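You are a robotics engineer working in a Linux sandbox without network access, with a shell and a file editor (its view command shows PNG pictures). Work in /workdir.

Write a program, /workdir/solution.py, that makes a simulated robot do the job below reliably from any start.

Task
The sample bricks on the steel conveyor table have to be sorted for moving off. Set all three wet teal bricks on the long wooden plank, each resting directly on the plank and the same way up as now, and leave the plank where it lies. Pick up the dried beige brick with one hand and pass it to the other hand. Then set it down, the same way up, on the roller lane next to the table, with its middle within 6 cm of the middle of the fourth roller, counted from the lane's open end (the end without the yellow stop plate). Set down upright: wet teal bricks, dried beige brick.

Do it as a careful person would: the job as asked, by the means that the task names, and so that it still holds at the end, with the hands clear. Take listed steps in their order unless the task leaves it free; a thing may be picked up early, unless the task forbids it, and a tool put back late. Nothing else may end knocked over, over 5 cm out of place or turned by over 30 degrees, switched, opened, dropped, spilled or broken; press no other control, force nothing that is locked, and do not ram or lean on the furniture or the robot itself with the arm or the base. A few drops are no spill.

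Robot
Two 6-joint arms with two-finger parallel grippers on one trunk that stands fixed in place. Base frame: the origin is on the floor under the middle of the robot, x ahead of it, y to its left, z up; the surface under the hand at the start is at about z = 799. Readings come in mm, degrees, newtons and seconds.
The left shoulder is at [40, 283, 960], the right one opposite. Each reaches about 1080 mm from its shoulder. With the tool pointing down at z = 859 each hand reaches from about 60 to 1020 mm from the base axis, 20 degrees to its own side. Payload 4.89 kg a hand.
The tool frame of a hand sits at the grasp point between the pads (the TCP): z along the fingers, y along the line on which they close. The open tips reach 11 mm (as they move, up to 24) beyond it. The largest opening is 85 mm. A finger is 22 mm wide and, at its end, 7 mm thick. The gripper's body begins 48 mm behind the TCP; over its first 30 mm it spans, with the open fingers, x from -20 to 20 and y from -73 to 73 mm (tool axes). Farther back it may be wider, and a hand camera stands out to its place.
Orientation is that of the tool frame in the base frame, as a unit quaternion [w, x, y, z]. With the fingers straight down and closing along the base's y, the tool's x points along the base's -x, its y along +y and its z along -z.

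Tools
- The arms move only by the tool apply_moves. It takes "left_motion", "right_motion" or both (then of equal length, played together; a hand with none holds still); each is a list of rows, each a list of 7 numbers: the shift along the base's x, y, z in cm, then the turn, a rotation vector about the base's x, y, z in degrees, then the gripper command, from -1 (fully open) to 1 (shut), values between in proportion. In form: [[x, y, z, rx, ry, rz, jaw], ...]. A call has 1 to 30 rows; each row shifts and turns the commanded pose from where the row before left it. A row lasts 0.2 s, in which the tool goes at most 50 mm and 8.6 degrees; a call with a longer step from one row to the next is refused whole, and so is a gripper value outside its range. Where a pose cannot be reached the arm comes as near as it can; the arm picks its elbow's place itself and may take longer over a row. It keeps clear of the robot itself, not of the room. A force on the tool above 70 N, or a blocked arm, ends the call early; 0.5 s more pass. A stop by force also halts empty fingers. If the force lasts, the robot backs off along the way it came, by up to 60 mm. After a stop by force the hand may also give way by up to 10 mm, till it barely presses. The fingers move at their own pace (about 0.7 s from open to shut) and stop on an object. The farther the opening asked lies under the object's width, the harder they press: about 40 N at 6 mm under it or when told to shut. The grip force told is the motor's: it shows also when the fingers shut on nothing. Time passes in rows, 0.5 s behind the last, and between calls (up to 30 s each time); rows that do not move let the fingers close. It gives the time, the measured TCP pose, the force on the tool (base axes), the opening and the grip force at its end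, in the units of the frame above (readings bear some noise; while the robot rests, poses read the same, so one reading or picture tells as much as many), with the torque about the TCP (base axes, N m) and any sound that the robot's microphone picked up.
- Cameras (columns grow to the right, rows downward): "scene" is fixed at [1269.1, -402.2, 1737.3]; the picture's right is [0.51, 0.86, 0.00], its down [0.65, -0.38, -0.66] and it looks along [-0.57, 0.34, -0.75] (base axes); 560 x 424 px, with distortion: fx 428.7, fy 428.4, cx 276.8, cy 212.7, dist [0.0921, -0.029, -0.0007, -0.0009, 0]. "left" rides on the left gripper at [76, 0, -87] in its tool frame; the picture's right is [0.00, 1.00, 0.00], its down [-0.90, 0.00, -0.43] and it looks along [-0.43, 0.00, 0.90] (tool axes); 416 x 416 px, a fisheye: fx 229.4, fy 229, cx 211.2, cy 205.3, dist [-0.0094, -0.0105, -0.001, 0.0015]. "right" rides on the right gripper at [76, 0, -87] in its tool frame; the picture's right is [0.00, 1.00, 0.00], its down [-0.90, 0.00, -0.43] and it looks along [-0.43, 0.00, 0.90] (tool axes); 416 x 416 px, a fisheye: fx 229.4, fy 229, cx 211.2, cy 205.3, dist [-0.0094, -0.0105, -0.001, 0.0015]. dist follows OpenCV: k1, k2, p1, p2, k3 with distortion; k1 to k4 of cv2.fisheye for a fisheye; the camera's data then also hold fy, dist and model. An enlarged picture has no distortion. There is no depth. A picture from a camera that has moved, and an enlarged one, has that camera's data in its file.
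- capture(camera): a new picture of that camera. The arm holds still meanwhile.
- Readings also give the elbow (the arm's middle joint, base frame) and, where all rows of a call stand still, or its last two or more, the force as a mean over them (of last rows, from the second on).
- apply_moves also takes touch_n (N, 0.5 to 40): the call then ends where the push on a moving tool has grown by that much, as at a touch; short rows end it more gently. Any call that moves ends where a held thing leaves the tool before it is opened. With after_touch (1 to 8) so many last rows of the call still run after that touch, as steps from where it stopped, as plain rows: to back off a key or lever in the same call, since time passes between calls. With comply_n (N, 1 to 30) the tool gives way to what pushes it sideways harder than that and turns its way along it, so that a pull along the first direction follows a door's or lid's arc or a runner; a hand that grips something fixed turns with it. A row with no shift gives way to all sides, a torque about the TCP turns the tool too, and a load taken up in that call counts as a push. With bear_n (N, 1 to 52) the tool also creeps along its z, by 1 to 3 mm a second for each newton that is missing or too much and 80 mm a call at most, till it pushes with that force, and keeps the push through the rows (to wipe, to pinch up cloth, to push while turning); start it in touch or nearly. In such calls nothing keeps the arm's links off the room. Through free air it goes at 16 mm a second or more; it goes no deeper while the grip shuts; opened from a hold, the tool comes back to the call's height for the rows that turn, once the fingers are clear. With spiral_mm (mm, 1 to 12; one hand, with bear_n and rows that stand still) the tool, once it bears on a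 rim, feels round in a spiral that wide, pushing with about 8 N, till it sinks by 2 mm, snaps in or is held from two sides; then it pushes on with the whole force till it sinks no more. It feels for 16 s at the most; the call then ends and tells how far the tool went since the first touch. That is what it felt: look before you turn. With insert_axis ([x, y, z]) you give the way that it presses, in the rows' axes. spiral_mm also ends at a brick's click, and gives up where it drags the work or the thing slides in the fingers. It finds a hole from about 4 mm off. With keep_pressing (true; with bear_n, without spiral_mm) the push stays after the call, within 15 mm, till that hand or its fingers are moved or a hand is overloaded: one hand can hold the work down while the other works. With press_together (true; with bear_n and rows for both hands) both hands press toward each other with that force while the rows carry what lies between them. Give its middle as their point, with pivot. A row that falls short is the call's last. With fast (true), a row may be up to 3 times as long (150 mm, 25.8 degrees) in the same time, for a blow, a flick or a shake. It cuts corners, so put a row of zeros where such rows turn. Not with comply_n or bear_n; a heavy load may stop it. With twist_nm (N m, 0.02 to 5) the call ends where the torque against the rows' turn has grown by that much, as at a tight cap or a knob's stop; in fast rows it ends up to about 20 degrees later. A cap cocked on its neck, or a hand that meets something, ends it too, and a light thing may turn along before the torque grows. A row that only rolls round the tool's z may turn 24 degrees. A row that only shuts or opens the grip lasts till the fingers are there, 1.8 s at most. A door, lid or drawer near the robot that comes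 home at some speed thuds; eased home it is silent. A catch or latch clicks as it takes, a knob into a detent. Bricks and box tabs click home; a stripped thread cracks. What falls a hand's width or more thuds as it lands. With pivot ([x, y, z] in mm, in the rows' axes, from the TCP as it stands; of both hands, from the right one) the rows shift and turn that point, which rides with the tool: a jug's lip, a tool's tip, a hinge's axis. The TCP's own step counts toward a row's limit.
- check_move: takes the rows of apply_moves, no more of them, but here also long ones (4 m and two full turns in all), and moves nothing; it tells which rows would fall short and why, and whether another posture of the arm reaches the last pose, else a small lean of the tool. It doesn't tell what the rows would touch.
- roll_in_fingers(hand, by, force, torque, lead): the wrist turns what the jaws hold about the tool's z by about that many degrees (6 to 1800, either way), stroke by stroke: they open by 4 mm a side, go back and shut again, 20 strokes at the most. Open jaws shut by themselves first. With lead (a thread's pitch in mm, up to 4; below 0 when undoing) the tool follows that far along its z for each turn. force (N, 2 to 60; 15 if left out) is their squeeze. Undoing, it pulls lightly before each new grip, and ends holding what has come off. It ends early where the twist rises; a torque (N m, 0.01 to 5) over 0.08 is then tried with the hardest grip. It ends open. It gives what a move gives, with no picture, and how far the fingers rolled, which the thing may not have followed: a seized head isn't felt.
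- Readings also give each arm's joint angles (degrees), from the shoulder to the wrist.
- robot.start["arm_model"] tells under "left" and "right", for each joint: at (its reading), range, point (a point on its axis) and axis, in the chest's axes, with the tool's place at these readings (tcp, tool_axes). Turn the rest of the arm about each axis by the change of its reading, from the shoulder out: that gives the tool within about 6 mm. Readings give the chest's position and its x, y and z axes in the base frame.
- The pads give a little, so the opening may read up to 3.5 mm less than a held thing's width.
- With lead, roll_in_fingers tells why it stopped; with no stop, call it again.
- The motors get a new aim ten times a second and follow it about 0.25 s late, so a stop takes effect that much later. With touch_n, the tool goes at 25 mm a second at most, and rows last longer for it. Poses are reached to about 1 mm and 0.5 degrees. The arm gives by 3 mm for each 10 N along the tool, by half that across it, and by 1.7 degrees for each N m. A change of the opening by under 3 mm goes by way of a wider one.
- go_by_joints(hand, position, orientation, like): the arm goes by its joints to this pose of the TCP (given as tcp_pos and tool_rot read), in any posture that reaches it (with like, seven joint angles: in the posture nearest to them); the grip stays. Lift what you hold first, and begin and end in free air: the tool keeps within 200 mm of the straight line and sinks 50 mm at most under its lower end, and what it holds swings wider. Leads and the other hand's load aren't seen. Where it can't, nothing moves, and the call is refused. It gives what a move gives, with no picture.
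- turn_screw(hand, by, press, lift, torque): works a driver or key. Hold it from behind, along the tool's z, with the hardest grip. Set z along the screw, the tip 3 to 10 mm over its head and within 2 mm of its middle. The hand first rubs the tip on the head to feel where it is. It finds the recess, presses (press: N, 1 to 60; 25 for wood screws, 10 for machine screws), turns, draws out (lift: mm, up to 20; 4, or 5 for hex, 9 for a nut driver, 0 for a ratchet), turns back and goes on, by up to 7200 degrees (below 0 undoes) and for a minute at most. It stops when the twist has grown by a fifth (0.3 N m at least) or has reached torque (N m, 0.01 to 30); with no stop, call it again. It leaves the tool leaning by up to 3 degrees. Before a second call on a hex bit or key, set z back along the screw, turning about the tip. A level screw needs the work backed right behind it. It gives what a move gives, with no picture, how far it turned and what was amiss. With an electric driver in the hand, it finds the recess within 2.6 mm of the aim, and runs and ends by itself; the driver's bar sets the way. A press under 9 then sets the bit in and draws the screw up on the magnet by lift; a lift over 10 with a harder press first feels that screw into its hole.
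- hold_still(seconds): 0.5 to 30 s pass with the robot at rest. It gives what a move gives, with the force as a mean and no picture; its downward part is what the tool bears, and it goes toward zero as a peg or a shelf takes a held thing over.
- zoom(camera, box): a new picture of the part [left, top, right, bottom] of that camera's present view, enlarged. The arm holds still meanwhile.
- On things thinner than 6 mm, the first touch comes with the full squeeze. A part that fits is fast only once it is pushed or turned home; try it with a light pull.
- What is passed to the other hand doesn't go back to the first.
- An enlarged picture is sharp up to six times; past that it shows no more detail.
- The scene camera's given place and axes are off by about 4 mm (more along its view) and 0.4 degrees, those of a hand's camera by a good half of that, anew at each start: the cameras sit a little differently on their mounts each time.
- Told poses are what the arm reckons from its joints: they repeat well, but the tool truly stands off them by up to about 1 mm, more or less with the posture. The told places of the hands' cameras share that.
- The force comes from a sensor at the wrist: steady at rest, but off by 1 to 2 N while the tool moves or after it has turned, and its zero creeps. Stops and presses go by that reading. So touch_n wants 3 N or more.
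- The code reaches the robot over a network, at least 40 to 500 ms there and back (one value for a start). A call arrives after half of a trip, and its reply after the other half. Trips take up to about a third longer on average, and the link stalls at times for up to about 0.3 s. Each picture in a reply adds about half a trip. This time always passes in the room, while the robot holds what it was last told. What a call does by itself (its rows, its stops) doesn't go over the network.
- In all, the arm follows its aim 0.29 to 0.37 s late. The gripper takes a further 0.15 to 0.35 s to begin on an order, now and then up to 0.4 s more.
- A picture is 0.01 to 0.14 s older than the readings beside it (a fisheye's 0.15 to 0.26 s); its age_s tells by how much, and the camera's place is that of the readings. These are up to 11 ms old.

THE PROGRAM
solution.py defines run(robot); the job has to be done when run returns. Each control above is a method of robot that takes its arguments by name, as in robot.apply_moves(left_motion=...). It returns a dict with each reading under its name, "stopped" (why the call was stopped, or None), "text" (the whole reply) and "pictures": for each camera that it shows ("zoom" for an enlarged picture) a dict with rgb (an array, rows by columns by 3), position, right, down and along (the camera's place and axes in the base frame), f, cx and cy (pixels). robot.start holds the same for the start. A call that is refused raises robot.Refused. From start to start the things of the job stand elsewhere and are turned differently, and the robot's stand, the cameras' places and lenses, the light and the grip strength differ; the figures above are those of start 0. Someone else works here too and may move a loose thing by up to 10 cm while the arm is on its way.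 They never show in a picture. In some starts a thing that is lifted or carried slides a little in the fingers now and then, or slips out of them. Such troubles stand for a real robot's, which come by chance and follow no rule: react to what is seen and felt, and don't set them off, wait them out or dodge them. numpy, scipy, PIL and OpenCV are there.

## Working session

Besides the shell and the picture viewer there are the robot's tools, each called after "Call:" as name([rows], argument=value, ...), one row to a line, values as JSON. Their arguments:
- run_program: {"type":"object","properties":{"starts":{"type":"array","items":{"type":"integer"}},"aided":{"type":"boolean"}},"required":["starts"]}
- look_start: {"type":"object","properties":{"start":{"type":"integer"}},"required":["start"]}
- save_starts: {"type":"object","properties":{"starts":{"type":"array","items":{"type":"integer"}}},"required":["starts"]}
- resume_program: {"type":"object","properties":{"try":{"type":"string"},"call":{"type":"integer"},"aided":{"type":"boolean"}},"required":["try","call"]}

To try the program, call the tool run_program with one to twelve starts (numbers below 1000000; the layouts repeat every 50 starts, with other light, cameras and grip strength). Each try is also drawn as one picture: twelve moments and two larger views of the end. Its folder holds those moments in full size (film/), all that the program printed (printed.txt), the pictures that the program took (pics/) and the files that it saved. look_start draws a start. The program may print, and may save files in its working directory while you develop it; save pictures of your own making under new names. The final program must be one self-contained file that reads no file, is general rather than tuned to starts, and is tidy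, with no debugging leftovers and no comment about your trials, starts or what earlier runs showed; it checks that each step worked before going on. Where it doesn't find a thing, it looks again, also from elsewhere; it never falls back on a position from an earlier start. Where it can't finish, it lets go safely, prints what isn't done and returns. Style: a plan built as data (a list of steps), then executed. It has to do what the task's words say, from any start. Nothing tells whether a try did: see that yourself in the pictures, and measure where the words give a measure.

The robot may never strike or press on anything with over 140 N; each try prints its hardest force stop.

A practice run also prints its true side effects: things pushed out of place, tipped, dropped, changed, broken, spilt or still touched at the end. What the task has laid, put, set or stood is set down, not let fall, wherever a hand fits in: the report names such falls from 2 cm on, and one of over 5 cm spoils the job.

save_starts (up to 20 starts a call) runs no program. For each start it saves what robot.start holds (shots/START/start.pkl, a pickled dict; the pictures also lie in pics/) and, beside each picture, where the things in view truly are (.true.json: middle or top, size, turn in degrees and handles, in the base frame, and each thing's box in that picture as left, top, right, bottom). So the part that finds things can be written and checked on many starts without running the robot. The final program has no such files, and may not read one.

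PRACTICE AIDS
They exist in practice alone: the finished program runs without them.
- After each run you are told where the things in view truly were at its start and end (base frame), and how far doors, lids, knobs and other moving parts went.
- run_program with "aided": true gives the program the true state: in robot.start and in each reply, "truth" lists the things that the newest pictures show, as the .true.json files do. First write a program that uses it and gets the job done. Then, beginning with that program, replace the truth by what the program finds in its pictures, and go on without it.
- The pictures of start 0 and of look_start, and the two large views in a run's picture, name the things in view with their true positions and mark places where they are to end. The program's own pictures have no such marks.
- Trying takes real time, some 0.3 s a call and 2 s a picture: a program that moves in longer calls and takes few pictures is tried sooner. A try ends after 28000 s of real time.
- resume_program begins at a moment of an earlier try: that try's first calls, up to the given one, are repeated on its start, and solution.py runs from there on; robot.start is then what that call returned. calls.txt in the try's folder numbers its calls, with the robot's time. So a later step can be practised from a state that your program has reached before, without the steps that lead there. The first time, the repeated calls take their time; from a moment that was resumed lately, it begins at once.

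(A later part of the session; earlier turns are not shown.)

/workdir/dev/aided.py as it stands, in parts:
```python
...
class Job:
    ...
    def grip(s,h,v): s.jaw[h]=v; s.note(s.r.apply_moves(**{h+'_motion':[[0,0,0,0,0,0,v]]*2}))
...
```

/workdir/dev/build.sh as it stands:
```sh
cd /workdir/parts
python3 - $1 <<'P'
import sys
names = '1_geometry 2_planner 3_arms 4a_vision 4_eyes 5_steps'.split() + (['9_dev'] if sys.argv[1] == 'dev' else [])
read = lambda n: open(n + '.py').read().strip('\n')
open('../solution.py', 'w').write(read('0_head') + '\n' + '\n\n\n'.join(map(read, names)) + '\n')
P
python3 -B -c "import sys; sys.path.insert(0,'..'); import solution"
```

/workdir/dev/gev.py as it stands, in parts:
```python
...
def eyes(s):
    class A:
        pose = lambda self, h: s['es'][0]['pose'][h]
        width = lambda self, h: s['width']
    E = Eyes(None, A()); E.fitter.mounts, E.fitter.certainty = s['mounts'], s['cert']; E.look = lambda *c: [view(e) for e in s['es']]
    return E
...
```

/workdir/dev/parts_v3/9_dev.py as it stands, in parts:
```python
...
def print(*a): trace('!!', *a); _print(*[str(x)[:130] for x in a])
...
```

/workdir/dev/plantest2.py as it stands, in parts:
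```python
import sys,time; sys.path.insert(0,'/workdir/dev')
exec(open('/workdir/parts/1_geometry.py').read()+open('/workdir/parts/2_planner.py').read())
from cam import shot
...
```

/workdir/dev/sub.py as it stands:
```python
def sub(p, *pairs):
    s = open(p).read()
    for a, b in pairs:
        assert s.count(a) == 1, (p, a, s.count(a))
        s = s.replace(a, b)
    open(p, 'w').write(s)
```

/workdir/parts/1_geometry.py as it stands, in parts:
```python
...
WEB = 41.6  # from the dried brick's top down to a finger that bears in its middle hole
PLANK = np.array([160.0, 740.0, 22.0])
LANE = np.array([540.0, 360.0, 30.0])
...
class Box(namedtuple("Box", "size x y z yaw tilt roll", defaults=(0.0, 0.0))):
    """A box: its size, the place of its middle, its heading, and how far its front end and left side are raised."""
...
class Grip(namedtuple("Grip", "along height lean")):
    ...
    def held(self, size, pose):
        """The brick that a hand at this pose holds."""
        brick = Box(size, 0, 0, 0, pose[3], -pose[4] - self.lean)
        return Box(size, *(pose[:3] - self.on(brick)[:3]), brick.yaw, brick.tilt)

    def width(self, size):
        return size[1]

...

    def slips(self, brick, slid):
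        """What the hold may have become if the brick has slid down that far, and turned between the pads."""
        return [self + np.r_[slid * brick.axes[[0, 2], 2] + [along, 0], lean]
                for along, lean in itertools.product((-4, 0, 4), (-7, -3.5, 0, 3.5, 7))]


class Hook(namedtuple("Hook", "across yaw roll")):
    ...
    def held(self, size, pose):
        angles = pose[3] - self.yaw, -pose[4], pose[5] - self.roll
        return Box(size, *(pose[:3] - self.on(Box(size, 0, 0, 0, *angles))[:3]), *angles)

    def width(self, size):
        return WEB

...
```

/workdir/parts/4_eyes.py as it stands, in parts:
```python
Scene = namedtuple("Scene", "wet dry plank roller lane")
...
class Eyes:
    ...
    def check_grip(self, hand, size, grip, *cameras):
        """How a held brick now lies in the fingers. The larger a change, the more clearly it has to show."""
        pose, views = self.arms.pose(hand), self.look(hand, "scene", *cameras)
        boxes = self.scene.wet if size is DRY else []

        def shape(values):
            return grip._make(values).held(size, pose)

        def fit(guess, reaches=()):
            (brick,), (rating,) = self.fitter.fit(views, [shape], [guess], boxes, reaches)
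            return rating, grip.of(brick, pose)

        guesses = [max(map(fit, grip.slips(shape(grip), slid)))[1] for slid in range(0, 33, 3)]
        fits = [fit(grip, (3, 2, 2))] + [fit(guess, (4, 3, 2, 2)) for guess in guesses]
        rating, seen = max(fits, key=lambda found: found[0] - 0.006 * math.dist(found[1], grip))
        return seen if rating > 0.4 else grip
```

```bash
cd /workdir; cat dev/sub.py; python3 - <<'E'
import sys; sys.path.insert(0, 'dev')
from sub import sub
sub('parts/1_geometry.py',
("""    def slips(self, brick, slid):
        return [self + np.array([slid * np.sign(self.across), yaw, roll])
                for yaw, roll in itertools.product((-3, 0, 3), (-6, -3, 0, 3, 6))]
""", """    def felt(self, opening):
        \"\"\"A brick that hangs out of square pries the fingers apart, so their opening tells by how much.\"\"\"
        return self._replace(roll=np.sign(self.roll) * (90 + PRY * max(opening - WEB, 0)))

    def slips(self, brick, slid):
        return [self + np.array([slid * np.sign(self.across), yaw, 0]) for yaw in (-3, 0, 3)]
"""),
("""    def slips(self, brick, slid):
        \"\"\"What the hold""", """    def felt(self, opening):
        return self

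    def slips(self, brick, slid):
        \"\"\"What the hold"""))
sub('parts/1_geometry.py', ("""PLANK = np.array""", """PRY = 2.4  # the degrees by which that web leans between the fingers for each mm that they open farther
PLANK = np.array"""))
sub('parts/4_eyes.py', ("return grip._make(values).held(size, pose)", "return grip._make(values).felt(self.arms.width(hand)).held(size, pose)"),
("return seen if rating > 0.4 else grip", "return seen if rating > 0.4 else grip.felt(self.arms.width(hand))"))
E
cat > dev/g6.py <<'E'
import sys; sys.path.insert(0, '/workdir/dev')
from gev import *
def one(s):
    E = eyes(s); E.scene = Scene([Box(*b) for b in s['scene']], None, None, None, None)
    return np.array(E.check_grip(s['hand'], s['size'], s['prior'])) - s['true']
T = [s for s in S if s['kind'] in sys.argv[1:]]
with Pool(2) as P: R = np.array(P.map(one, T))
print(len(T), 'mean', R.mean(0), 'sd', R.std(0))
for s, d in zip(T, R):
    if np.abs(d).max() > 4: print(s['i'], s['run'], s['kind'], s['hand'][0], len(s['es']), s['width'], np.array(s['true']), 'err', d)
E
G=/tmp/gset_h.pkl python3 dev/g6.py hook
```

```text
def sub(p, *pairs):
    s = open(p).read()
    for a, b in pairs:
        assert s.count(a) == 1, (p, a, s.count(a))
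        s = s.replace(a, b)
    open(p, 'w').write(s)
100 mean [ 1.1 -0.  -0.3] sd [1.6 0.6 0.8]
52 024_start57 hook r 2 41.7 [-28.9  -0.3  92.5] err [ 4.8  0.1 -2.2]
75 024_start65 hook r 2 41.7 [-36.6   0.6  91. ] err [ 6.5 -0.5 -0.8]
92 026_start50 hook l 2 42.0 [ 25.5   0.2 -91.3] err [ 4.9 -0.3  0.4]
95 026_start50 hook r 2 41.6 [-30.5   0.   90.2] err [ 4.1 -0.3 -0.2]
```

```bash
cd /workdir; sh dev/build.sh dev; grep -n "^FORCE_HOOK" solution.py
```

```text
1280:FORCE_HOOK = False
```

Call:
run_program(starts=[50,52,72,79,102,105,107,108,109,110,111,123], aided=true)

```text
start 50: the program ran to its end; ended at 830 s after 424 calls; force stops 0; side effects: none; picture: runs/029_start50/film.png
truly, at the start (base frame, mm): wet brick middle [581.0, 338.0, 860.0], turned -167.0 degrees; wooden plank middle [889.0, 250.0, 811.0], turned 0.0 degrees; wet brick middle [630.0, -90.0, 860.0], turned -177.0 degrees; wet brick middle [537.0, 87.0, 860.0], turned -27.0 degrees; dried brick middle [528.0, 605.0, 856.0], turned 77.0 degrees; roller lane top [520.0, -380.0, 800.0], turned -90.0 degrees; third lane roller middle [513.0, -380.0, 780.0], turned to 0.0 degrees (shut 0.0, open 360.0); second lane roller middle [469.0, -380.0, 780.0], turned to 0.0 degrees (shut 0.0, open 360.0); fourth lane roller middle [557.0, -380.0, 780.0], turned to 0.0 degrees (shut 0.0, open 360.0); first lane roller middle [425.0, -380.0, 780.0], turned to 0.0 degrees (shut 0.0, open 360.0); fifth lane roller middle [601.0, -380.0, 780.0], turned to 0.0 degrees (shut 0.0, open 360.0); sixth lane roller middle [645.0, -380.0, 780.0], turned to 0.0 degrees (shut 0.0, open 360.0); seventh lane roller middle [689.0, -380.0, 780.0], turned to 0.0 degrees (shut 0.0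, open 360.0)
truly, at the end (base frame, mm): wet brick middle [860.0, 311.0, 882.0], turned 180.0 degrees; wooden plank middle [890.0, 250.0, 811.0], turned 0.0 degrees; wet brick middle [825.0, -50.0, 882.0], turned 179.0 degrees; wet brick middle [850.0, 143.0, 882.0], turned 0.0 degrees; dried brick middle [560.0, -368.0, 856.0], turned 1.0 degrees; first lane roller middle [425.0, -380.0, 780.0], turned to -0.0 degrees (shut 0.0, open 360.0); second lane roller middle [469.0, -380.0, 780.0], turned to -0.0 degrees (shut 0.0, open 360.0); third lane roller middle [513.0, -380.0, 780.0], turned to -0.0 degrees (shut 0.0, open 360.0)
truly, parts that move: third lane roller turns from 0 (shut) to 360 (open) degrees: 0 at the start, 0 to 0 on the way, -0 at the end; second lane roller turns from 0 (shut) to 360 (open) degrees: 0 at the start, 0 to 0 on the way, -0 at the end; fourth lane roller turns from 0 (shut) to 360 (open) degrees: 0 at the start, 0 to 0 on the way, -0 at the end; first lane roller turns from 0 (shut) to 360 (open) degrees: 0 at the start, 0 to 0 on the way, -0 at the end; fifth lane roller turns from 0 (shut) to 360 (open) degrees: 0 at the start, 0 to 0 on the way, -0 at the end; sixth lane roller turns from 0 (shut) to 360 (open) degrees: 0 at the start, 0 to 0 on the way, -0 at the end; seventh lane roller turns from 0 (shut) to 360 (open) degrees: 0 at the start, 0 to 0 on the way, -0 at the end; speed dial turns from -60 (shut) to 60 (open) degrees: 0 at the start, 0 to 0 on the way, 0 at the end
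While trying to set the third wet brick on the plank: the brick has slid to the finger tips and needs a new grip
While trying to set the third wet brick on the plank: stopped in row 9 (left hand): the held thing left the tool; the commanded po
While trying to set the third wet brick on the plank: stopped in row 11 (left hand): the held thing left the tool; the commanded p
While trying to set the third wet brick on the plank: stopped in row 16 (left hand): the held thing left the tool; the commanded p
While trying to set the third wet brick on the plank: the brick has slid to the finger tips and needs a new grip
While trying to set the third wet brick on the plank: something has been moved
While trying to set the third wet brick on the plank: something has been moved
While trying to pick up the dried brick: stopped in row 25 (left hand): the held thing left the tool; the commanded pose is now th
While trying to pick up the dried brick: stopped in row 25 (left hand): the held thing left the tool; the commanded pose is now th

start 52: the program ran to its end; ended at 563 s after 299 calls; force stops 0; side effects: none; picture: runs/029_start52/film.png
truly, at the start (base frame, mm): wet brick middle [587.0, 424.0, 860.0], turned 0.0 degrees; wooden plank middle [830.0, 425.0, 811.0], turned 0.0 degrees; wet brick middle [672.0, -43.0, 860.0], turned 19.0 degrees; wet brick middle [589.0, 255.0, 860.0], turned -16.0 degrees; dried brick middle [624.0, 696.0, 856.0], turned -104.0 degrees; roller lane top [570.0, -330.0, 800.0], turned -90.0 degrees; second lane roller middle [519.0, -330.0, 780.0], turned to 0.0 degrees (shut 0.0, open 360.0); third lane roller middle [563.0, -330.0, 780.0], turned to 0.0 degrees (shut 0.0, open 360.0); first lane roller middle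 [475.0, -330.0, 780.0], turned to 0.0 degrees (shut 0.0, open 360.0); fourth lane roller middle [607.0, -330.0, 780.0], turned to 0.0 degrees (shut 0.0, open 360.0); fifth lane roller middle [651.0, -330.0, 780.0], turned to 0.0 degrees (shut 0.0, open 360.0); sixth lane roller middle [695.0, -330.0, 780.0], turned to 0.0 degrees (shut 0.0, open 360.0); seventh lane roller middle [739.0, -330.0, 780.0], turned to 0.0 degrees (shut 0.0, open 360.0)
truly, at the end (base frame, mm): wet brick middle [810.0, 424.0, 882.0], turned 0.0 degrees; wooden plank middle [831.0, 425.0, 811.0], turned 0.0 degrees; wet brick middle [809.0, 137.0, 882.0], turned -1.0 degrees; wet brick middle [808.0, 289.0, 882.0], turned 0.0 degrees; dried brick middle [612.0, -318.0, 856.0], turned 180.0 degrees; first lane roller middle [475.0, -330.0, 780.0], turned to -0.0 degrees (shut 0.0, open 360.0)
truly, parts that move: second lane roller turns from 0 (shut) to 360 (open) degrees: 0 at the start, 0 to 0 on the way, -0 at the end; third lane roller turns from 0 (shut) to 360 (open) degrees: 0 at the start, 0 to 0 on the way, -0 at the end; first lane roller turns from 0 (shut) to 360 (open) degrees: 0 at the start, 0 to 0 on the way, -0 at the end; fourth lane roller turns from 0 (shut) to 360 (open) degrees: 0 at the start, 0 to 0 on the way, -0 at the end; fifth lane roller turns from 0 (shut) to 360 (open) degrees: 0 at the start, 0 to 0 on the way, -0 at the end; sixth lane roller turns from 0 (shut) to 360 (open) degrees: 0 at the start, 0 to 0 on the way, -0 at the end; seventh lane roller turns from 0 (shut) to 360 (open) degrees: 0 at the start, 0 to 0 on the way, -0 at the end; start button slides from 0 (shut) to 5 (open) mm: -0 at the start, -0 to -0 on the way, -0 at the end
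While trying to set the second wet brick on the plank: the brick has slid to the finger tips and needs a new grip
While trying to pick up the dried brick: the brick has slid to the finger tips and needs a new grip
While trying to pick up the dried brick: the brick has slid to the finger tips and needs a new grip

start 72: the program ran to its end; ended at 406 s after 195 calls; force stops 0; side effects: none; picture: runs/029_start72/film.png
truly, at the start (base frame, mm): wet brick middle [611.0, 516.0, 860.0], turned 92.0 degrees; wooden plank middle [800.0, 387.0, 811.0], turned 178.0 degrees; wet brick middle [580.0, 8.0, 860.0], turned -130.0 degrees; wet brick middle [570.0, 295.0, 860.0], turned 0.0 degrees; dried brick middle [601.0, 823.0, 856.0], turned -57.0 degrees; roller lane top [570.0, -330.0, 800.0], turned -90.0 degrees; second lane roller middle [519.0, -330.0, 780.0], turned to 0.0 degrees (shut 0.0, open 360.0); first lane roller middle [475.0, -330.0, 780.0], turned to 0.0 degrees (shut 0.0, open 360.0); third lane roller middle [563.0, -330.0, 780.0], turned to 0.0 degrees (shut 0.0, open 360.0); fourth lane roller middle [607.0, -330.0, 780.0], turned to 0.0 degrees (shut 0.0, open 360.0); fifth lane roller middle [651.0, -330.0, 780.0], turned to 0.0 degrees (shut 0.0, open 360.0); sixth lane roller middle [695.0, -330.0, 780.0], turned to 0.0 degrees (shut 0.0, open 360.0); seventh lane roller middle [739.0, -330.0, 780.0], turned to 0.0 degrees (shut 0.0, open 360.0); eighth lane roller middle [783.0, -330.0, 780.0], turned to 0.0 degrees (shut 0.0, open 360.0)
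truly, at the end (base frame, mm): wet brick middle [782.0, 612.0, 882.0], turned 179.0 degrees; wooden plank middle [800.0, 387.0, 811.0], turned 179.0 degrees; wet brick middle [769.0, 113.0, 882.0], turned -1.0 degrees; wet brick middle [776.0, 286.0, 882.0], turned -2.0 degrees; dried brick middle [609.0, -333.0, 856.0], turned -180.0 degrees; first lane roller middle [475.0, -330.0, 780.0], turned to 0.1 degrees (shut 0.0, open 360.0)
truly, parts that move: second lane roller turns from 0 (shut) to 360 (open) degrees: 0 at the start, 0 to 0.1 on the way, 0.1 at the end; first lane roller turns from 0 (shut) to 360 (open) degrees: 0 at the start, 0 to 0.1 on the way, 0.1 at the end; third lane roller turns from 0 (shut) to 360 (open) degrees: 0 at the start, 0 to 0.1 on the way, 0.1 at the end; fourth lane roller turns from 0 (shut) to 360 (open) degrees: 0 at the start, 0 to 0.1 on the way, 0.1 at the end; fifth lane roller turns from 0 (shut) to 360 (open) degrees: 0 at the start, 0 to 0.1 on the way, 0.1 at the end; sixth lane roller turns from 0 (shut) to 360 (open) degrees: 0 at the start, 0 to 0.1 on the way, 0.1 at the end; seventh lane roller turns from 0 (shut) to 360 (open) degrees: 0 at the start, 0 to 0.1 on the way, 0.1 at the end; eighth lane roller turns from 0 (shut) to 360 (open) degrees: 0 at the start, 0 to 0.1 on the way, 0.1 at the end

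start 79: the program ran to its end; ended at 403 s after 179 calls; force stops 0; side effects: none; picture: runs/029_start79/film.png
truly, at the start (base frame, mm): wet brick middle [504.0, 474.0, 860.0], turned 26.0 degrees; wooden plank middle [794.0, 342.0, 811.0], turned 177.0 degrees; wet brick middle [579.0, -44.0, 860.0], turned -75.0 degrees; wet brick middle [517.0, 174.0, 860.0], turned -17.0 degrees; dried brick middle [586.0, 721.0, 856.0], turned -68.0 degrees; roller lane top [520.0, -380.0, 800.0], turned -90.0 degrees; fourth lane roller middle [557.0, -380.0, 780.0], turned to 0.0 degrees (shut 0.0, open 360.0); fifth lane roller middle [601.0, -380.0, 780.0], turned to 0.0 degrees (shut 0.0, open 360.0); third lane roller middle [513.0, -380.0, 780.0], turned to 0.0 degrees (shut 0.0, open 360.0); sixth lane roller middle [645.0, -380.0, 780.0], turned to 0.0 degrees (shut 0.0, open 360.0); second lane roller middle [469.0, -380.0, 780.0], turned to 0.0 degrees (shut 0.0, open 360.0); seventh lane roller middle [689.0, -380.0, 780.0], turned to 0.0 degrees (shut 0.0, open 360.0); first lane roller middle [425.0, -380.0, 780.0], turned to 0.0 degrees (shut 0.0, open 360.0); eighth lane roller middle [733.0, -380.0, 780.0], turned to 0.0 degrees (shut 0.0, open 360.0); ninth lane roller middle [777.0, -380.0, 780.0], turned to 0.0 degrees (shut 0.0, open 360.0); tenth lane roller middle [821.0, -380.0, 780.0], turned to 0.0 degrees (shut 0.0, open 360.0)
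truly, at the end (base frame, mm): wet brick middle [776.0, 400.0, 882.0], turned -3.0 degrees; wooden plank middle [795.0, 342.0, 811.0], turned 177.0 degrees; wet brick middle [760.0, 50.0, 882.0], turned -3.0 degrees; wet brick middle [767.0, 192.0, 882.0], turned -3.0 degrees; dried brick middle [553.0, -380.0, 856.0], turned 180.0 degrees; first lane roller middle [425.0, -380.0, 780.0], turned to 0.0 degrees (shut 0.0, open 360.0); second lane roller middle [469.0, -380.0, 780.0], turned to 0.0 degrees (shut 0.0, open 360.0); third lane roller middle [513.0, -380.0, 780.0], turned to 0.0 degrees (shut 0.0, open 360.0)
truly, parts that move: fourth lane roller turns from 0 (shut) to 360 (open) degrees: 0 at the start, 0 to 0 on the way, 0 at the end; fifth lane roller turns from 0 (shut) to 360 (open) degrees: 0 at the start, 0 to 0 on the way, 0 at the end; third lane roller turns from 0 (shut) to 360 (open) degrees: 0 at the start, 0 to 0 on the way, 0 at the end; sixth lane roller turns from 0 (shut) to 360 (open) degrees: 0 at the start, 0 to 0 on the way, 0 at the end; second lane roller turns from 0 (shut) to 360 (open) degrees: 0 at the start, 0 to 0 on the way, 0 at the end; seventh lane roller turns from 0 (shut) to 360 (open) degrees: 0 at the start, 0 to 0 on the way, 0 at the end; first lane roller turns from 0 (shut) to 360 (open) degrees: 0 at the start, 0 to 0 on the way, 0 at the end; eighth lane roller turns from 0 (shut) to 360 (open) degrees: 0 at the start, 0 to 0 on the way, 0 at the end

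start 102: the program ran to its end; ended at 406 s after 217 calls; force stops 0; side effects: none; picture: runs/029_start102/film.png
truly, at the start (base frame, mm): wet brick middle [587.0, 424.0, 860.0], turned 0.0 degrees; wooden plank middle [830.0, 425.0, 811.0], turned 0.0 degrees; wet brick middle [672.0, -43.0, 860.0], turned 19.0 degrees; wet brick middle [589.0, 255.0, 860.0], turned -16.0 degrees; dried brick middle [624.0, 696.0, 856.0], turned -104.0 degrees; roller lane top [570.0, -330.0, 800.0], turned -90.0 degrees; second lane roller middle [519.0, -330.0, 780.0], turned to 0.0 degrees (shut 0.0, open 360.0); first lane roller middle [475.0, -330.0, 780.0], turned to 0.0 degrees (shut 0.0, open 360.0); third lane roller middle [563.0, -330.0, 780.0], turned to 0.0 degrees (shut 0.0, open 360.0); fourth lane roller middle [607.0, -330.0, 780.0], turned to 0.0 degrees (shut 0.0, open 360.0); fifth lane roller middle [651.0, -330.0, 780.0], turned to 0.0 degrees (shut 0.0, open 360.0); sixth lane roller middle [695.0, -330.0, 780.0], turned to 0.0 degrees (shut 0.0, open 360.0); seventh lane roller middle [739.0, -330.0, 780.0], turned to 0.0 degrees (shut 0.0, open 360.0)
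truly, at the end (base frame, mm): wet brick middle [810.0, 423.0, 882.0], turned 0.0 degrees; wooden plank middle [831.0, 425.0, 811.0], turned 0.0 degrees; wet brick middle [812.0, 128.0, 882.0], turned 0.0 degrees; wet brick middle [807.0, 290.0, 882.0], turned 0.0 degrees; dried brick middle [614.0, -332.0, 856.0], turned -180.0 degrees; first lane roller middle [475.0, -330.0, 780.0], turned to 0.0 degrees (shut 0.0, open 360.0)
truly, parts that move: second lane roller turns from 0 (shut) to 360 (open) degrees: 0 at the start, 0 to 0 on the way, 0 at the end; first lane roller turns from 0 (shut) to 360 (open) degrees: 0 at the start, 0 to 0 on the way, 0 at the end; third lane roller turns from 0 (shut) to 360 (open) degrees: 0 at the start, 0 to 0 on the way, 0 at the end; fourth lane roller turns from 0 (shut) to 360 (open) degrees: 0 at the start, 0 to 0 on the way, 0 at the end; fifth lane roller turns from 0 (shut) to 360 (open) degrees: 0 at the start, 0 to 0 on the way, 0 at the end; sixth lane roller turns from 0 (shut) to 360 (open) degrees: 0 at the start, 0 to 0 on the way, 0 at the end; seventh lane roller turns from 0 (shut) to 360 (open) degrees: 0 at the start, 0 to 0 on the way, 0 at the end; start button slides from 0 (shut) to 5 (open) mm: -0 at the start, -0 to -0 on the way, -0 at the end
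While trying to set the third wet brick on the plank: the brick has slid to the finger tips and needs a new grip

start 105: the program ran to its end; ended at 438 s after 252 calls; force stops 0; side effects: none; picture: runs/029_start105/film.png
truly, at the start (base frame, mm): wet brick middle [611.0, 358.0, 860.0], turned -23.0 degrees; wooden plank middle [955.0, 300.0, 811.0], turned 0.0 degrees; wet brick middle [730.0, -70.0, 860.0], turned -6.0 degrees; wet brick middle [634.0, 122.0, 860.0], turned 168.0 degrees; dried brick middle [678.0, 717.0, 856.0], turned 124.0 degrees; roller lane top [620.0, -330.0, 800.0], turned -90.0 degrees; third lane roller middle [613.0, -330.0, 780.0], turned to 0.0 degrees (shut 0.0, open 360.0); fourth lane roller middle [657.0, -330.0, 780.0], turned to 0.0 degrees (shut 0.0, open 360.0); second lane roller middle [569.0, -330.0, 780.0], turned to 0.0 degrees (shut 0.0, open 360.0); fifth lane roller middle [701.0, -330.0, 780.0], turned to 0.0 degrees (shut 0.0, open 360.0); first lane roller middle [525.0, -330.0, 780.0], turned to 0.0 degrees (shut 0.0, open 360.0); sixth lane roller middle [745.0, -330.0, 780.0], turned to 0.0 degrees (shut 0.0, open 360.0); seventh lane roller middle [789.0, -330.0, 780.0], turned to 0.0 degrees (shut 0.0, open 360.0); eighth lane roller middle [833.0, -330.0, 780.0], turned to 0.0 degrees (shut 0.0, open 360.0); ninth lane roller middle [877.0, -330.0, 780.0], turned to 0.0 degrees (shut 0.0, open 360.0); tenth lane roller middle [921.0, -330.0, 780.0], turned to 0.0 degrees (shut 0.0, open 360.0)
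truly, at the end (base frame, mm): wet brick middle [881.0, 417.0, 881.0], turned 0.0 degrees; wooden plank middle [969.0, 300.0, 811.0], turned 0.0 degrees; wet brick middle [730.0, -70.0, 860.0], turned -6.0 degrees; wet brick middle [779.0, 217.0, 872.0], turned -180.0 degrees; dried brick middle [678.0, 717.0, 856.0], turned 124.0 degrees; roller lane top [620.0, -330.0, 800.0], turned -90.0 degrees; rubber mallet middle [1145.0, 420.0, 829.0], turned -86.0 degrees; spanner middle [1125.0, 90.0, 804.0], turned -98.0 degrees
truly, parts that move: third lane roller turns from 0 (shut) to 360 (open) degrees: 0 at the start, 0 to 0 on the way, 0 at the end; fourth lane roller turns from 0 (shut) to 360 (open) degrees: 0 at the start, 0 to 0 on the way, 0 at the end; second lane roller turns from 0 (shut) to 360 (open) degrees: 0 at the start, 0 to 0 on the way, 0 at the end; fifth lane roller turns from 0 (shut) to 360 (open) degrees: 0 at the start, 0 to 0 on the way, 0 at the end; first lane roller turns from 0 (shut) to 360 (open) degrees: 0 at the start, 0 to 0 on the way, 0 at the end; sixth lane roller turns from 0 (shut) to 360 (open) degrees: 0 at the start, 0 to 0 on the way, 0 at the end; seventh lane roller turns from 0 (shut) to 360 (open) degrees: 0 at the start, 0 to 0 on the way, 0 at the end; eighth lane roller turns from 0 (shut) to 360 (open) degrees: 0 at the start, 0 to 0 on the way, 0 at the end
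While trying to set the first wet brick on the plank: stopped in row 12 (left hand): the held thing left the tool; the commanded p
While trying to set the first wet brick on the plank: stopped in row 12 (left hand): the held thing left the tool; the commanded p
While trying to set the first wet brick on the plank: the brick has slid to the finger tips and needs a new grip
While trying to set the first wet brick on the plank: stopped in row 13 (left hand): the held thing left the tool; the commanded p
While trying to set the first wet brick on the plank: stopped in row 11 (left hand): the held thing left the tool; the commanded p
While trying to set the first wet brick on the plank: stopped in row 12 (left hand): the held thing left the tool; the commanded p
While trying to set the first wet brick on the plank: stopped in row 17 (left hand): the held thing left the tool; the commanded p
While trying to set the first wet brick on the plank: stopped in row 10 (left hand): the held thing left the tool; the commanded p
While trying to set the first wet brick on the plank: the brick has slid to the finger tips and needs a new grip
Not done: set the first wet brick on the plank; set the second wet brick on the plank; set the third wet brick on the plank; pick up the dri

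start 107: the program ran to its end; ended at 462 s after 221 calls; force stops 0; side effects: none; picture: runs/029_start107/film.png
truly, at the start (base frame, mm): wet brick middle [614.0, 381.0, 860.0], turned -146.0 degrees; wooden plank middle [880.0, 353.0, 811.0], turned 0.0 degrees; wet brick middle [621.0, -67.0, 860.0], turned 14.0 degrees; wet brick middle [655.0, 131.0, 860.0], turned 160.0 degrees; dried brick middle [658.0, 643.0, 856.0], turned 155.0 degrees; roller lane top [620.0, -380.0, 800.0], turned -90.0 degrees; first lane roller middle [525.0, -380.0, 780.0], turned to 0.0 degrees (shut 0.0, open 360.0); second lane roller middle [569.0, -380.0, 780.0], turned to 0.0 degrees (shut 0.0, open 360.0); third lane roller middle [613.0, -380.0, 780.0], turned to 0.0 degrees (shut 0.0, open 360.0); fourth lane roller middle [657.0, -380.0, 780.0], turned to 0.0 degrees (shut 0.0, open 360.0); fifth lane roller middle [701.0, -380.0, 780.0], turned to 0.0 degrees (shut 0.0, open 360.0); sixth lane roller middle [745.0, -380.0, 780.0], turned to 0.0 degrees (shut 0.0, open 360.0); seventh lane roller middle [789.0, -380.0, 780.0], turned to 0.0 degrees (shut 0.0, open 360.0)
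truly, at the end (base frame, mm): wet brick middle [860.0, 313.0, 882.0], turned 180.0 degrees; wooden plank middle [881.0, 353.0, 811.0], turned 0.0 degrees; wet brick middle [858.0, 52.0, 882.0], turned 0.0 degrees; wet brick middle [859.0, 177.0, 882.0], turned -179.0 degrees; dried brick middle [656.0, -386.0, 856.0], turned 0.0 degrees
truly, parts that move: first lane roller turns from 0 (shut) to 360 (open) degrees: 0 at the start, 0 to 0 on the way, 0 at the end; second lane roller turns from 0 (shut) to 360 (open) degrees: 0 at the start, 0 to 0 on the way, 0 at the end; third lane roller turns from 0 (shut) to 360 (open) degrees: 0 at the start, 0 to 0 on the way, 0 at the end; fourth lane roller turns from 0 (shut) to 360 (open) degrees: 0 at the start, 0 to 0 on the way, 0 at the end; fifth lane roller turns from 0 (shut) to 360 (open) degrees: 0 at the start, 0 to 0 on the way, 0 at the end; sixth lane roller turns from 0 (shut) to 360 (open) degrees: 0 at the start, 0 to 0 on the way, 0 at the end; seventh lane roller turns from 0 (shut) to 360 (open) degrees: 0 at the start, 0 to 0 on the way, 0 at the end; speed dial turns from -60 (shut) to 60 (open) degrees: 0 at the start, 0 to 0 on the way, 0 at the end
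While trying to set the third wet brick on the plank: the brick has slid to the finger tips and needs a new grip

start 108: the program ran to its end; ended at 343 s after 191 calls; force stops 2, the hardest at 70 N; side effects: none; picture: runs/029_start108/film.png
truly, at the start (base frame, mm): wet brick middle [547.0, 475.0, 860.0], turned 132.0 degrees; wooden plank middle [817.0, 242.0, 811.0], turned 1.0 degrees; wet brick middle [576.0, 74.0, 860.0], turned 55.0 degrees; wet brick middle [570.0, 287.0, 860.0], turned 0.0 degrees; dried brick middle [691.0, 755.0, 856.0], turned 90.0 degrees; roller lane top [570.0, -380.0, 800.0], turned -90.0 degrees; second lane roller middle [519.0, -380.0, 780.0], turned to 0.0 degrees (shut 0.0, open 360.0); first lane roller middle [475.0, -380.0, 780.0], turned to 0.0 degrees (shut 0.0, open 360.0); third lane roller middle [563.0, -380.0, 780.0], turned to 0.0 degrees (shut 0.0, open 360.0); fourth lane roller middle [607.0, -380.0, 780.0], turned to 0.0 degrees (shut 0.0, open 360.0); fifth lane roller middle [651.0, -380.0, 780.0], turned to 0.0 degrees (shut 0.0, open 360.0); sixth lane roller middle [695.0, -380.0, 780.0], turned to 0.0 degrees (shut 0.0, open 360.0); seventh lane roller middle [739.0, -380.0, 780.0], turned to 0.0 degrees (shut 0.0, open 360.0)
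truly, at the end (base frame, mm): wet brick middle [793.0, 540.0, 882.0], turned -180.0 degrees; wooden plank middle [818.0, 242.0, 811.0], turned 1.0 degrees; wet brick middle [800.0, -7.0, 882.0], turned 1.0 degrees; wet brick middle [800.0, 292.0, 882.0], turned 1.0 degrees; dried brick middle [610.0, -377.0, 856.0], turned 0.0 degrees; first lane roller middle [475.0, -380.0, 780.0], turned to 0.0 degrees (shut 0.0, open 360.0); second lane roller middle [519.0, -380.0, 780.0], turned to 0.0 degrees (shut 0.0, open 360.0)
truly, parts that move: second lane roller turns from 0 (shut) to 360 (open) degrees: 0 at the start, 0 to 0 on the way, 0 at the end; first lane roller turns from 0 (shut) to 360 (open) degrees: 0 at the start, 0 to 0 on the way, 0 at the end; third lane roller turns from 0 (shut) to 360 (open) degrees: 0 at the start, 0 to 0 on the way, 0 at the end; fourth lane roller turns from 0 (shut) to 360 (open) degrees: 0 at the start, 0 to 0 on the way, 0 at the end; fifth lane roller turns from 0 (shut) to 360 (open) degrees: 0 at the start, 0 to 0 on the way, 0 at the end; sixth lane roller turns from 0 (shut) to 360 (open) degrees: 0 at the start, 0 to 0 on the way, 0 at the end; seventh lane roller turns from 0 (shut) to 360 (open) degrees: 0 at the start, 0 to 0 on the way, 0 at the end; eighth lane roller turns from 0 (shut) to 360 (open) degrees: 0 at the start, 0 to 0 on the way, 0 at the end

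start 109: the program ran to its end; ended at 397 s after 202 calls; force stops 0; side effects: none; picture: runs/029_start109/film.png
truly, at the start (base frame, mm): wet brick middle [721.0, 218.0, 860.0], turned -178.0 degrees; wooden plank middle [988.0, 300.0, 811.0], turned 0.0 degrees; wet brick middle [728.0, -10.0, 860.0], turned 0.0 degrees; wet brick middle [693.0, 92.0, 860.0], turned 177.0 degrees; dried brick middle [763.0, 596.0, 856.0], turned 159.0 degrees; roller lane top [620.0, -330.0, 800.0], turned -90.0 degrees; second lane roller middle [569.0, -330.0, 780.0], turned to 0.0 degrees (shut 0.0, open 360.0); third lane roller middle [613.0, -330.0, 780.0], turned to 0.0 degrees (shut 0.0, open 360.0); first lane roller middle [525.0, -330.0, 780.0], turned to 0.0 degrees (shut 0.0, open 360.0); fourth lane roller middle [657.0, -330.0, 780.0], turned to 0.0 degrees (shut 0.0, open 360.0); fifth lane roller middle [701.0, -330.0, 780.0], turned to 0.0 degrees (shut 0.0, open 360.0); sixth lane roller middle [745.0, -330.0, 780.0], turned to 0.0 degrees (shut 0.0, open 360.0); seventh lane roller middle [789.0, -330.0, 780.0], turned to 0.0 degrees (shut 0.0, open 360.0); eighth lane roller middle [833.0, -330.0, 780.0], turned to 0.0 degrees (shut 0.0, open 360.0)
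truly, at the end (base frame, mm): wet brick middle [961.0, 377.0, 882.0], turned -179.0 degrees; wooden plank middle [990.0, 300.0, 811.0], turned 0.0 degrees; wet brick middle [940.0, 119.0, 882.0], turned 0.0 degrees; wet brick middle [965.0, 256.0, 882.0], turned 179.0 degrees; dried brick middle [662.0, -328.0, 856.0], turned 0.0 degrees
truly, parts that move: second lane roller turns from 0 (shut) to 360 (open) degrees: 0 at the start, 0 to 0 on the way, 0 at the end; third lane roller turns from 0 (shut) to 360 (open) degrees: 0 at the start, 0 to 0 on the way, 0 at the end; first lane roller turns from 0 (shut) to 360 (open) degrees: 0 at the start, 0 to 0 on the way, 0 at the end; fourth lane roller turns from 0 (shut) to 360 (open) degrees: 0 at the start, 0 to 0 on the way, 0 at the end; fifth lane roller turns from 0 (shut) to 360 (open) degrees: 0 at the start, 0 to 0 on the way, 0 at the end; sixth lane roller turns from 0 (shut) to 360 (open) degrees: 0 at the start, 0 to 0 on the way, 0 at the end; seventh lane roller turns from 0 (shut) to 360 (open) degrees: 0 at the start, 0 to 0 on the way, 0 at the end; eighth lane roller turns from 0 (shut) to 360 (open) degrees: 0 at the start, 0 to 0 on the way, 0 at the end

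start 110: the program ran to its end; ended at 440 s after 198 calls; force stops 0; side effects: none; picture: runs/029_start110/film.png
truly, at the start (base frame, mm): wet brick middle [535.0, 445.0, 860.0], turned 142.0 degrees; wooden plank middle [785.0, 314.0, 811.0], turned -179.0 degrees; wet brick middle [523.0, 5.0, 860.0], turned -175.0 degrees; wet brick middle [539.0, 183.0, 860.0], turned -14.0 degrees; dried brick middle [545.0, 727.0, 856.0], turned -168.0 degrees; roller lane top [520.0, -330.0, 800.0], turned -90.0 degrees; third lane roller middle [513.0, -330.0, 780.0], turned to 0.0 degrees (shut 0.0, open 360.0); fourth lane roller middle [557.0, -330.0, 780.0], turned to 0.0 degrees (shut 0.0, open 360.0); second lane roller middle [469.0, -330.0, 780.0], turned to 0.0 degrees (shut 0.0, open 360.0); fifth lane roller middle [601.0, -330.0, 780.0], turned to 0.0 degrees (shut 0.0, open 360.0); first lane roller middle [425.0, -330.0, 780.0], turned to 0.0 degrees (shut 0.0, open 360.0); sixth lane roller middle [645.0, -330.0, 780.0], turned to 0.0 degrees (shut 0.0, open 360.0); seventh lane roller middle [689.0, -330.0, 780.0], turned to 0.0 degrees (shut 0.0, open 360.0); eighth lane roller middle [733.0, -330.0, 780.0], turned to 0.0 degrees (shut 0.0, open 360.0); ninth lane roller middle [777.0, -330.0, 780.0], turned to 0.0 degrees (shut 0.0, open 360.0)
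truly, at the end (base frame, mm): wet brick middle [758.0, 530.0, 882.0], turned -179.0 degrees; wooden plank middle [786.0, 314.0, 811.0], turned -179.0 degrees; wet brick middle [773.0, 12.0, 882.0], turned -179.0 degrees; wet brick middle [769.0, 222.0, 882.0], turned 1.0 degrees; dried brick middle [561.0, -328.0, 856.0], turned 0.0 degrees; first lane roller middle [425.0, -330.0, 780.0], turned to 0.0 degrees (shut 0.0, open 360.0); second lane roller middle [469.0, -330.0, 780.0], turned to 0.0 degrees (shut 0.0, open 360.0)
truly, parts that move: third lane roller turns from 0 (shut) to 360 (open) degrees: 0 at the start, 0 to 0 on the way, 0 at the end; fourth lane roller turns from 0 (shut) to 360 (open) degrees: 0 at the start, 0 to 0 on the way, 0 at the end; second lane roller turns from 0 (shut) to 360 (open) degrees: 0 at the start, 0 to 0 on the way, 0 at the end; fifth lane roller turns from 0 (shut) to 360 (open) degrees: 0 at the start, 0 to 0 on the way, 0 at the end; first lane roller turns from 0 (shut) to 360 (open) degrees: 0 at the start, 0 to 0 on the way, 0 at the end; sixth lane roller turns from 0 (shut) to 360 (open) degrees: 0 at the start, 0 to 0 on the way, 0 at the end; seventh lane roller turns from 0 (shut) to 360 (open) degrees: 0 at the start, 0 to 0 on the way, 0 at the end; eighth lane roller turns from 0 (shut) to 360 (open) degrees: 0 at the start, 0 to 0 on the way, 0 at the end
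While trying to set the first wet brick on the plank: stopped in row 14 (left hand): the held thing left the tool; the commanded p

start 111: the program ran to its end; ended at 382 s after 181 calls; force stops 0; side effects: none; picture: runs/029_start111/film.png
truly, at the start (base frame, mm): wet brick middle [641.0, 384.0, 860.0], turned 165.0 degrees; wooden plank middle [937.0, 374.0, 811.0], turned 1.0 degrees; wet brick middle [615.0, -1.0, 860.0], turned 134.0 degrees; wet brick middle [663.0, 170.0, 860.0], turned 0.0 degrees; dried brick middle [580.0, 721.0, 856.0], turned -5.0 degrees; roller lane top [570.0, -330.0, 800.0], turned -90.0 degrees; fourth lane roller middle [607.0, -330.0, 780.0], turned to 0.0 degrees (shut 0.0, open 360.0); fifth lane roller middle [651.0, -330.0, 780.0], turned to 0.0 degrees (shut 0.0, open 360.0); third lane roller middle [563.0, -330.0, 780.0], turned to 0.0 degrees (shut 0.0, open 360.0); sixth lane roller middle [695.0, -330.0, 780.0], turned to 0.0 degrees (shut 0.0, open 360.0); second lane roller middle [519.0, -330.0, 780.0], turned to 0.0 degrees (shut 0.0, open 360.0); seventh lane roller middle [739.0, -330.0, 780.0], turned to 0.0 degrees (shut 0.0, open 360.0); first lane roller middle [475.0, -330.0, 780.0], turned to 0.0 degrees (shut 0.0, open 360.0); eighth lane roller middle [783.0, -330.0, 780.0], turned to 0.0 degrees (shut 0.0, open 360.0); ninth lane roller middle [827.0, -330.0, 780.0], turned to 0.0 degrees (shut 0.0, open 360.0); tenth lane roller middle [871.0, -330.0, 780.0], turned to 0.0 degrees (shut 0.0, open 360.0)
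truly, at the end (base frame, mm): wet brick middle [918.0, 421.0, 882.0], turned -179.0 degrees; wooden plank middle [938.0, 374.0, 811.0], turned 1.0 degrees; wet brick middle [922.0, 89.0, 882.0], turned -179.0 degrees; wet brick middle [920.0, 208.0, 882.0], turned 1.0 degrees; dried brick middle [606.0, -329.0, 856.0], turned 180.0 degrees; first lane roller middle [475.0, -330.0, 780.0], turned to 0.0 degrees (shut 0.0, open 360.0)
truly, parts that move: fourth lane roller turns from 0 (shut) to 360 (open) degrees: 0 at the start, 0 to 0 on the way, 0 at the end; fifth lane roller turns from 0 (shut) to 360 (open) degrees: 0 at the start, 0 to 0 on the way, 0 at the end; third lane roller turns from 0 (shut) to 360 (open) degrees: 0 at the start, 0 to 0 on the way, 0 at the end; sixth lane roller turns from 0 (shut) to 360 (open) degrees: 0 at the start, 0 to 0 on the way, 0 at the end; second lane roller turns from 0 (shut) to 360 (open) degrees: 0 at the start, 0 to 0 on the way, 0 at the end; seventh lane roller turns from 0 (shut) to 360 (open) degrees: 0 at the start, 0 to 0 on the way, 0 at the end; first lane roller turns from 0 (shut) to 360 (open) degrees: 0 at the start, 0 to 0 on the way, 0 at the end; eighth lane roller turns from 0 (shut) to 360 (open) degrees: 0 at the start, 0 to 0 on the way, 0 at the end

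start 123: the program ran to its end; ended at 379 s after 177 calls; force stops 0; side effects: none; picture: runs/029_start123/film.png
truly, at the start (base frame, mm): wet brick middle [738.0, 524.0, 860.0], turned 175.0 degrees; wooden plank middle [965.0, 350.0, 811.0], turned 0.0 degrees; wet brick middle [736.0, 55.0, 860.0], turned 166.0 degrees; wet brick middle [700.0, 281.0, 860.0], turned -176.0 degrees; dried brick middle [729.0, 786.0, 856.0], turned 74.0 degrees; roller lane top [620.0, -280.0, 800.0], turned -90.0 degrees; fourth lane roller middle [657.0, -280.0, 780.0], turned to 0.0 degrees (shut 0.0, open 360.0); third lane roller middle [613.0, -280.0, 780.0], turned to 0.0 degrees (shut 0.0, open 360.0); fifth lane roller middle [701.0, -280.0, 780.0], turned to 0.0 degrees (shut 0.0, open 360.0); second lane roller middle [569.0, -280.0, 780.0], turned to 0.0 degrees (shut 0.0, open 360.0); sixth lane roller middle [745.0, -280.0, 780.0], turned to 0.0 degrees (shut 0.0, open 360.0); first lane roller middle [525.0, -280.0, 780.0], turned to 0.0 degrees (shut 0.0, open 360.0); seventh lane roller middle [789.0, -280.0, 780.0], turned to 0.0 degrees (shut 0.0, open 360.0); eighth lane roller middle [833.0, -280.0, 780.0], turned to 0.0 degrees (shut 0.0, open 360.0); ninth lane roller middle [877.0, -280.0, 780.0], turned to 0.0 degrees (shut 0.0, open 360.0); tenth lane roller middle [921.0, -280.0, 780.0], turned to 0.0 degrees (shut 0.0, open 360.0)
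truly, at the end (base frame, mm): wet brick middle [948.0, 536.0, 882.0], turned 179.0 degrees; wooden plank middle [965.0, 350.0, 811.0], turned 0.0 degrees; wet brick middle [927.0, 85.0, 882.0], turned 180.0 degrees; wet brick middle [944.0, 291.0, 882.0], turned -180.0 degrees; dried brick middle [655.0, -277.0, 856.0], turned 180.0 degrees
truly, parts that move: fourth lane roller turns from 0 (shut) to 360 (open) degrees: 0 at the start, 0 to 0 on the way, 0 at the end; third lane roller turns from 0 (shut) to 360 (open) degrees: 0 at the start, 0 to 0 on the way, 0 at the end; fifth lane roller turns from 0 (shut) to 360 (open) degrees: 0 at the start, 0 to 0 on the way, 0 at the end; second lane roller turns from 0 (shut) to 360 (open) degrees: 0 at the start, 0 to 0 on the way, 0 at the end; sixth lane roller turns from 0 (shut) to 360 (open) degrees: 0 at the start, 0 to 0 on the way, 0 at the end; first lane roller turns from 0 (shut) to 360 (open) degrees: 0 at the start, 0 to 0 on the way, 0 at the end; seventh lane roller turns from 0 (shut) to 360 (open) degrees: 0 at the start, 0 to 0 on the way, 0 at the end; eighth lane roller turns from 0 (shut) to 360 (open) degrees: 0 at the start, 0 to 0 on the way, 0 at the end
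```

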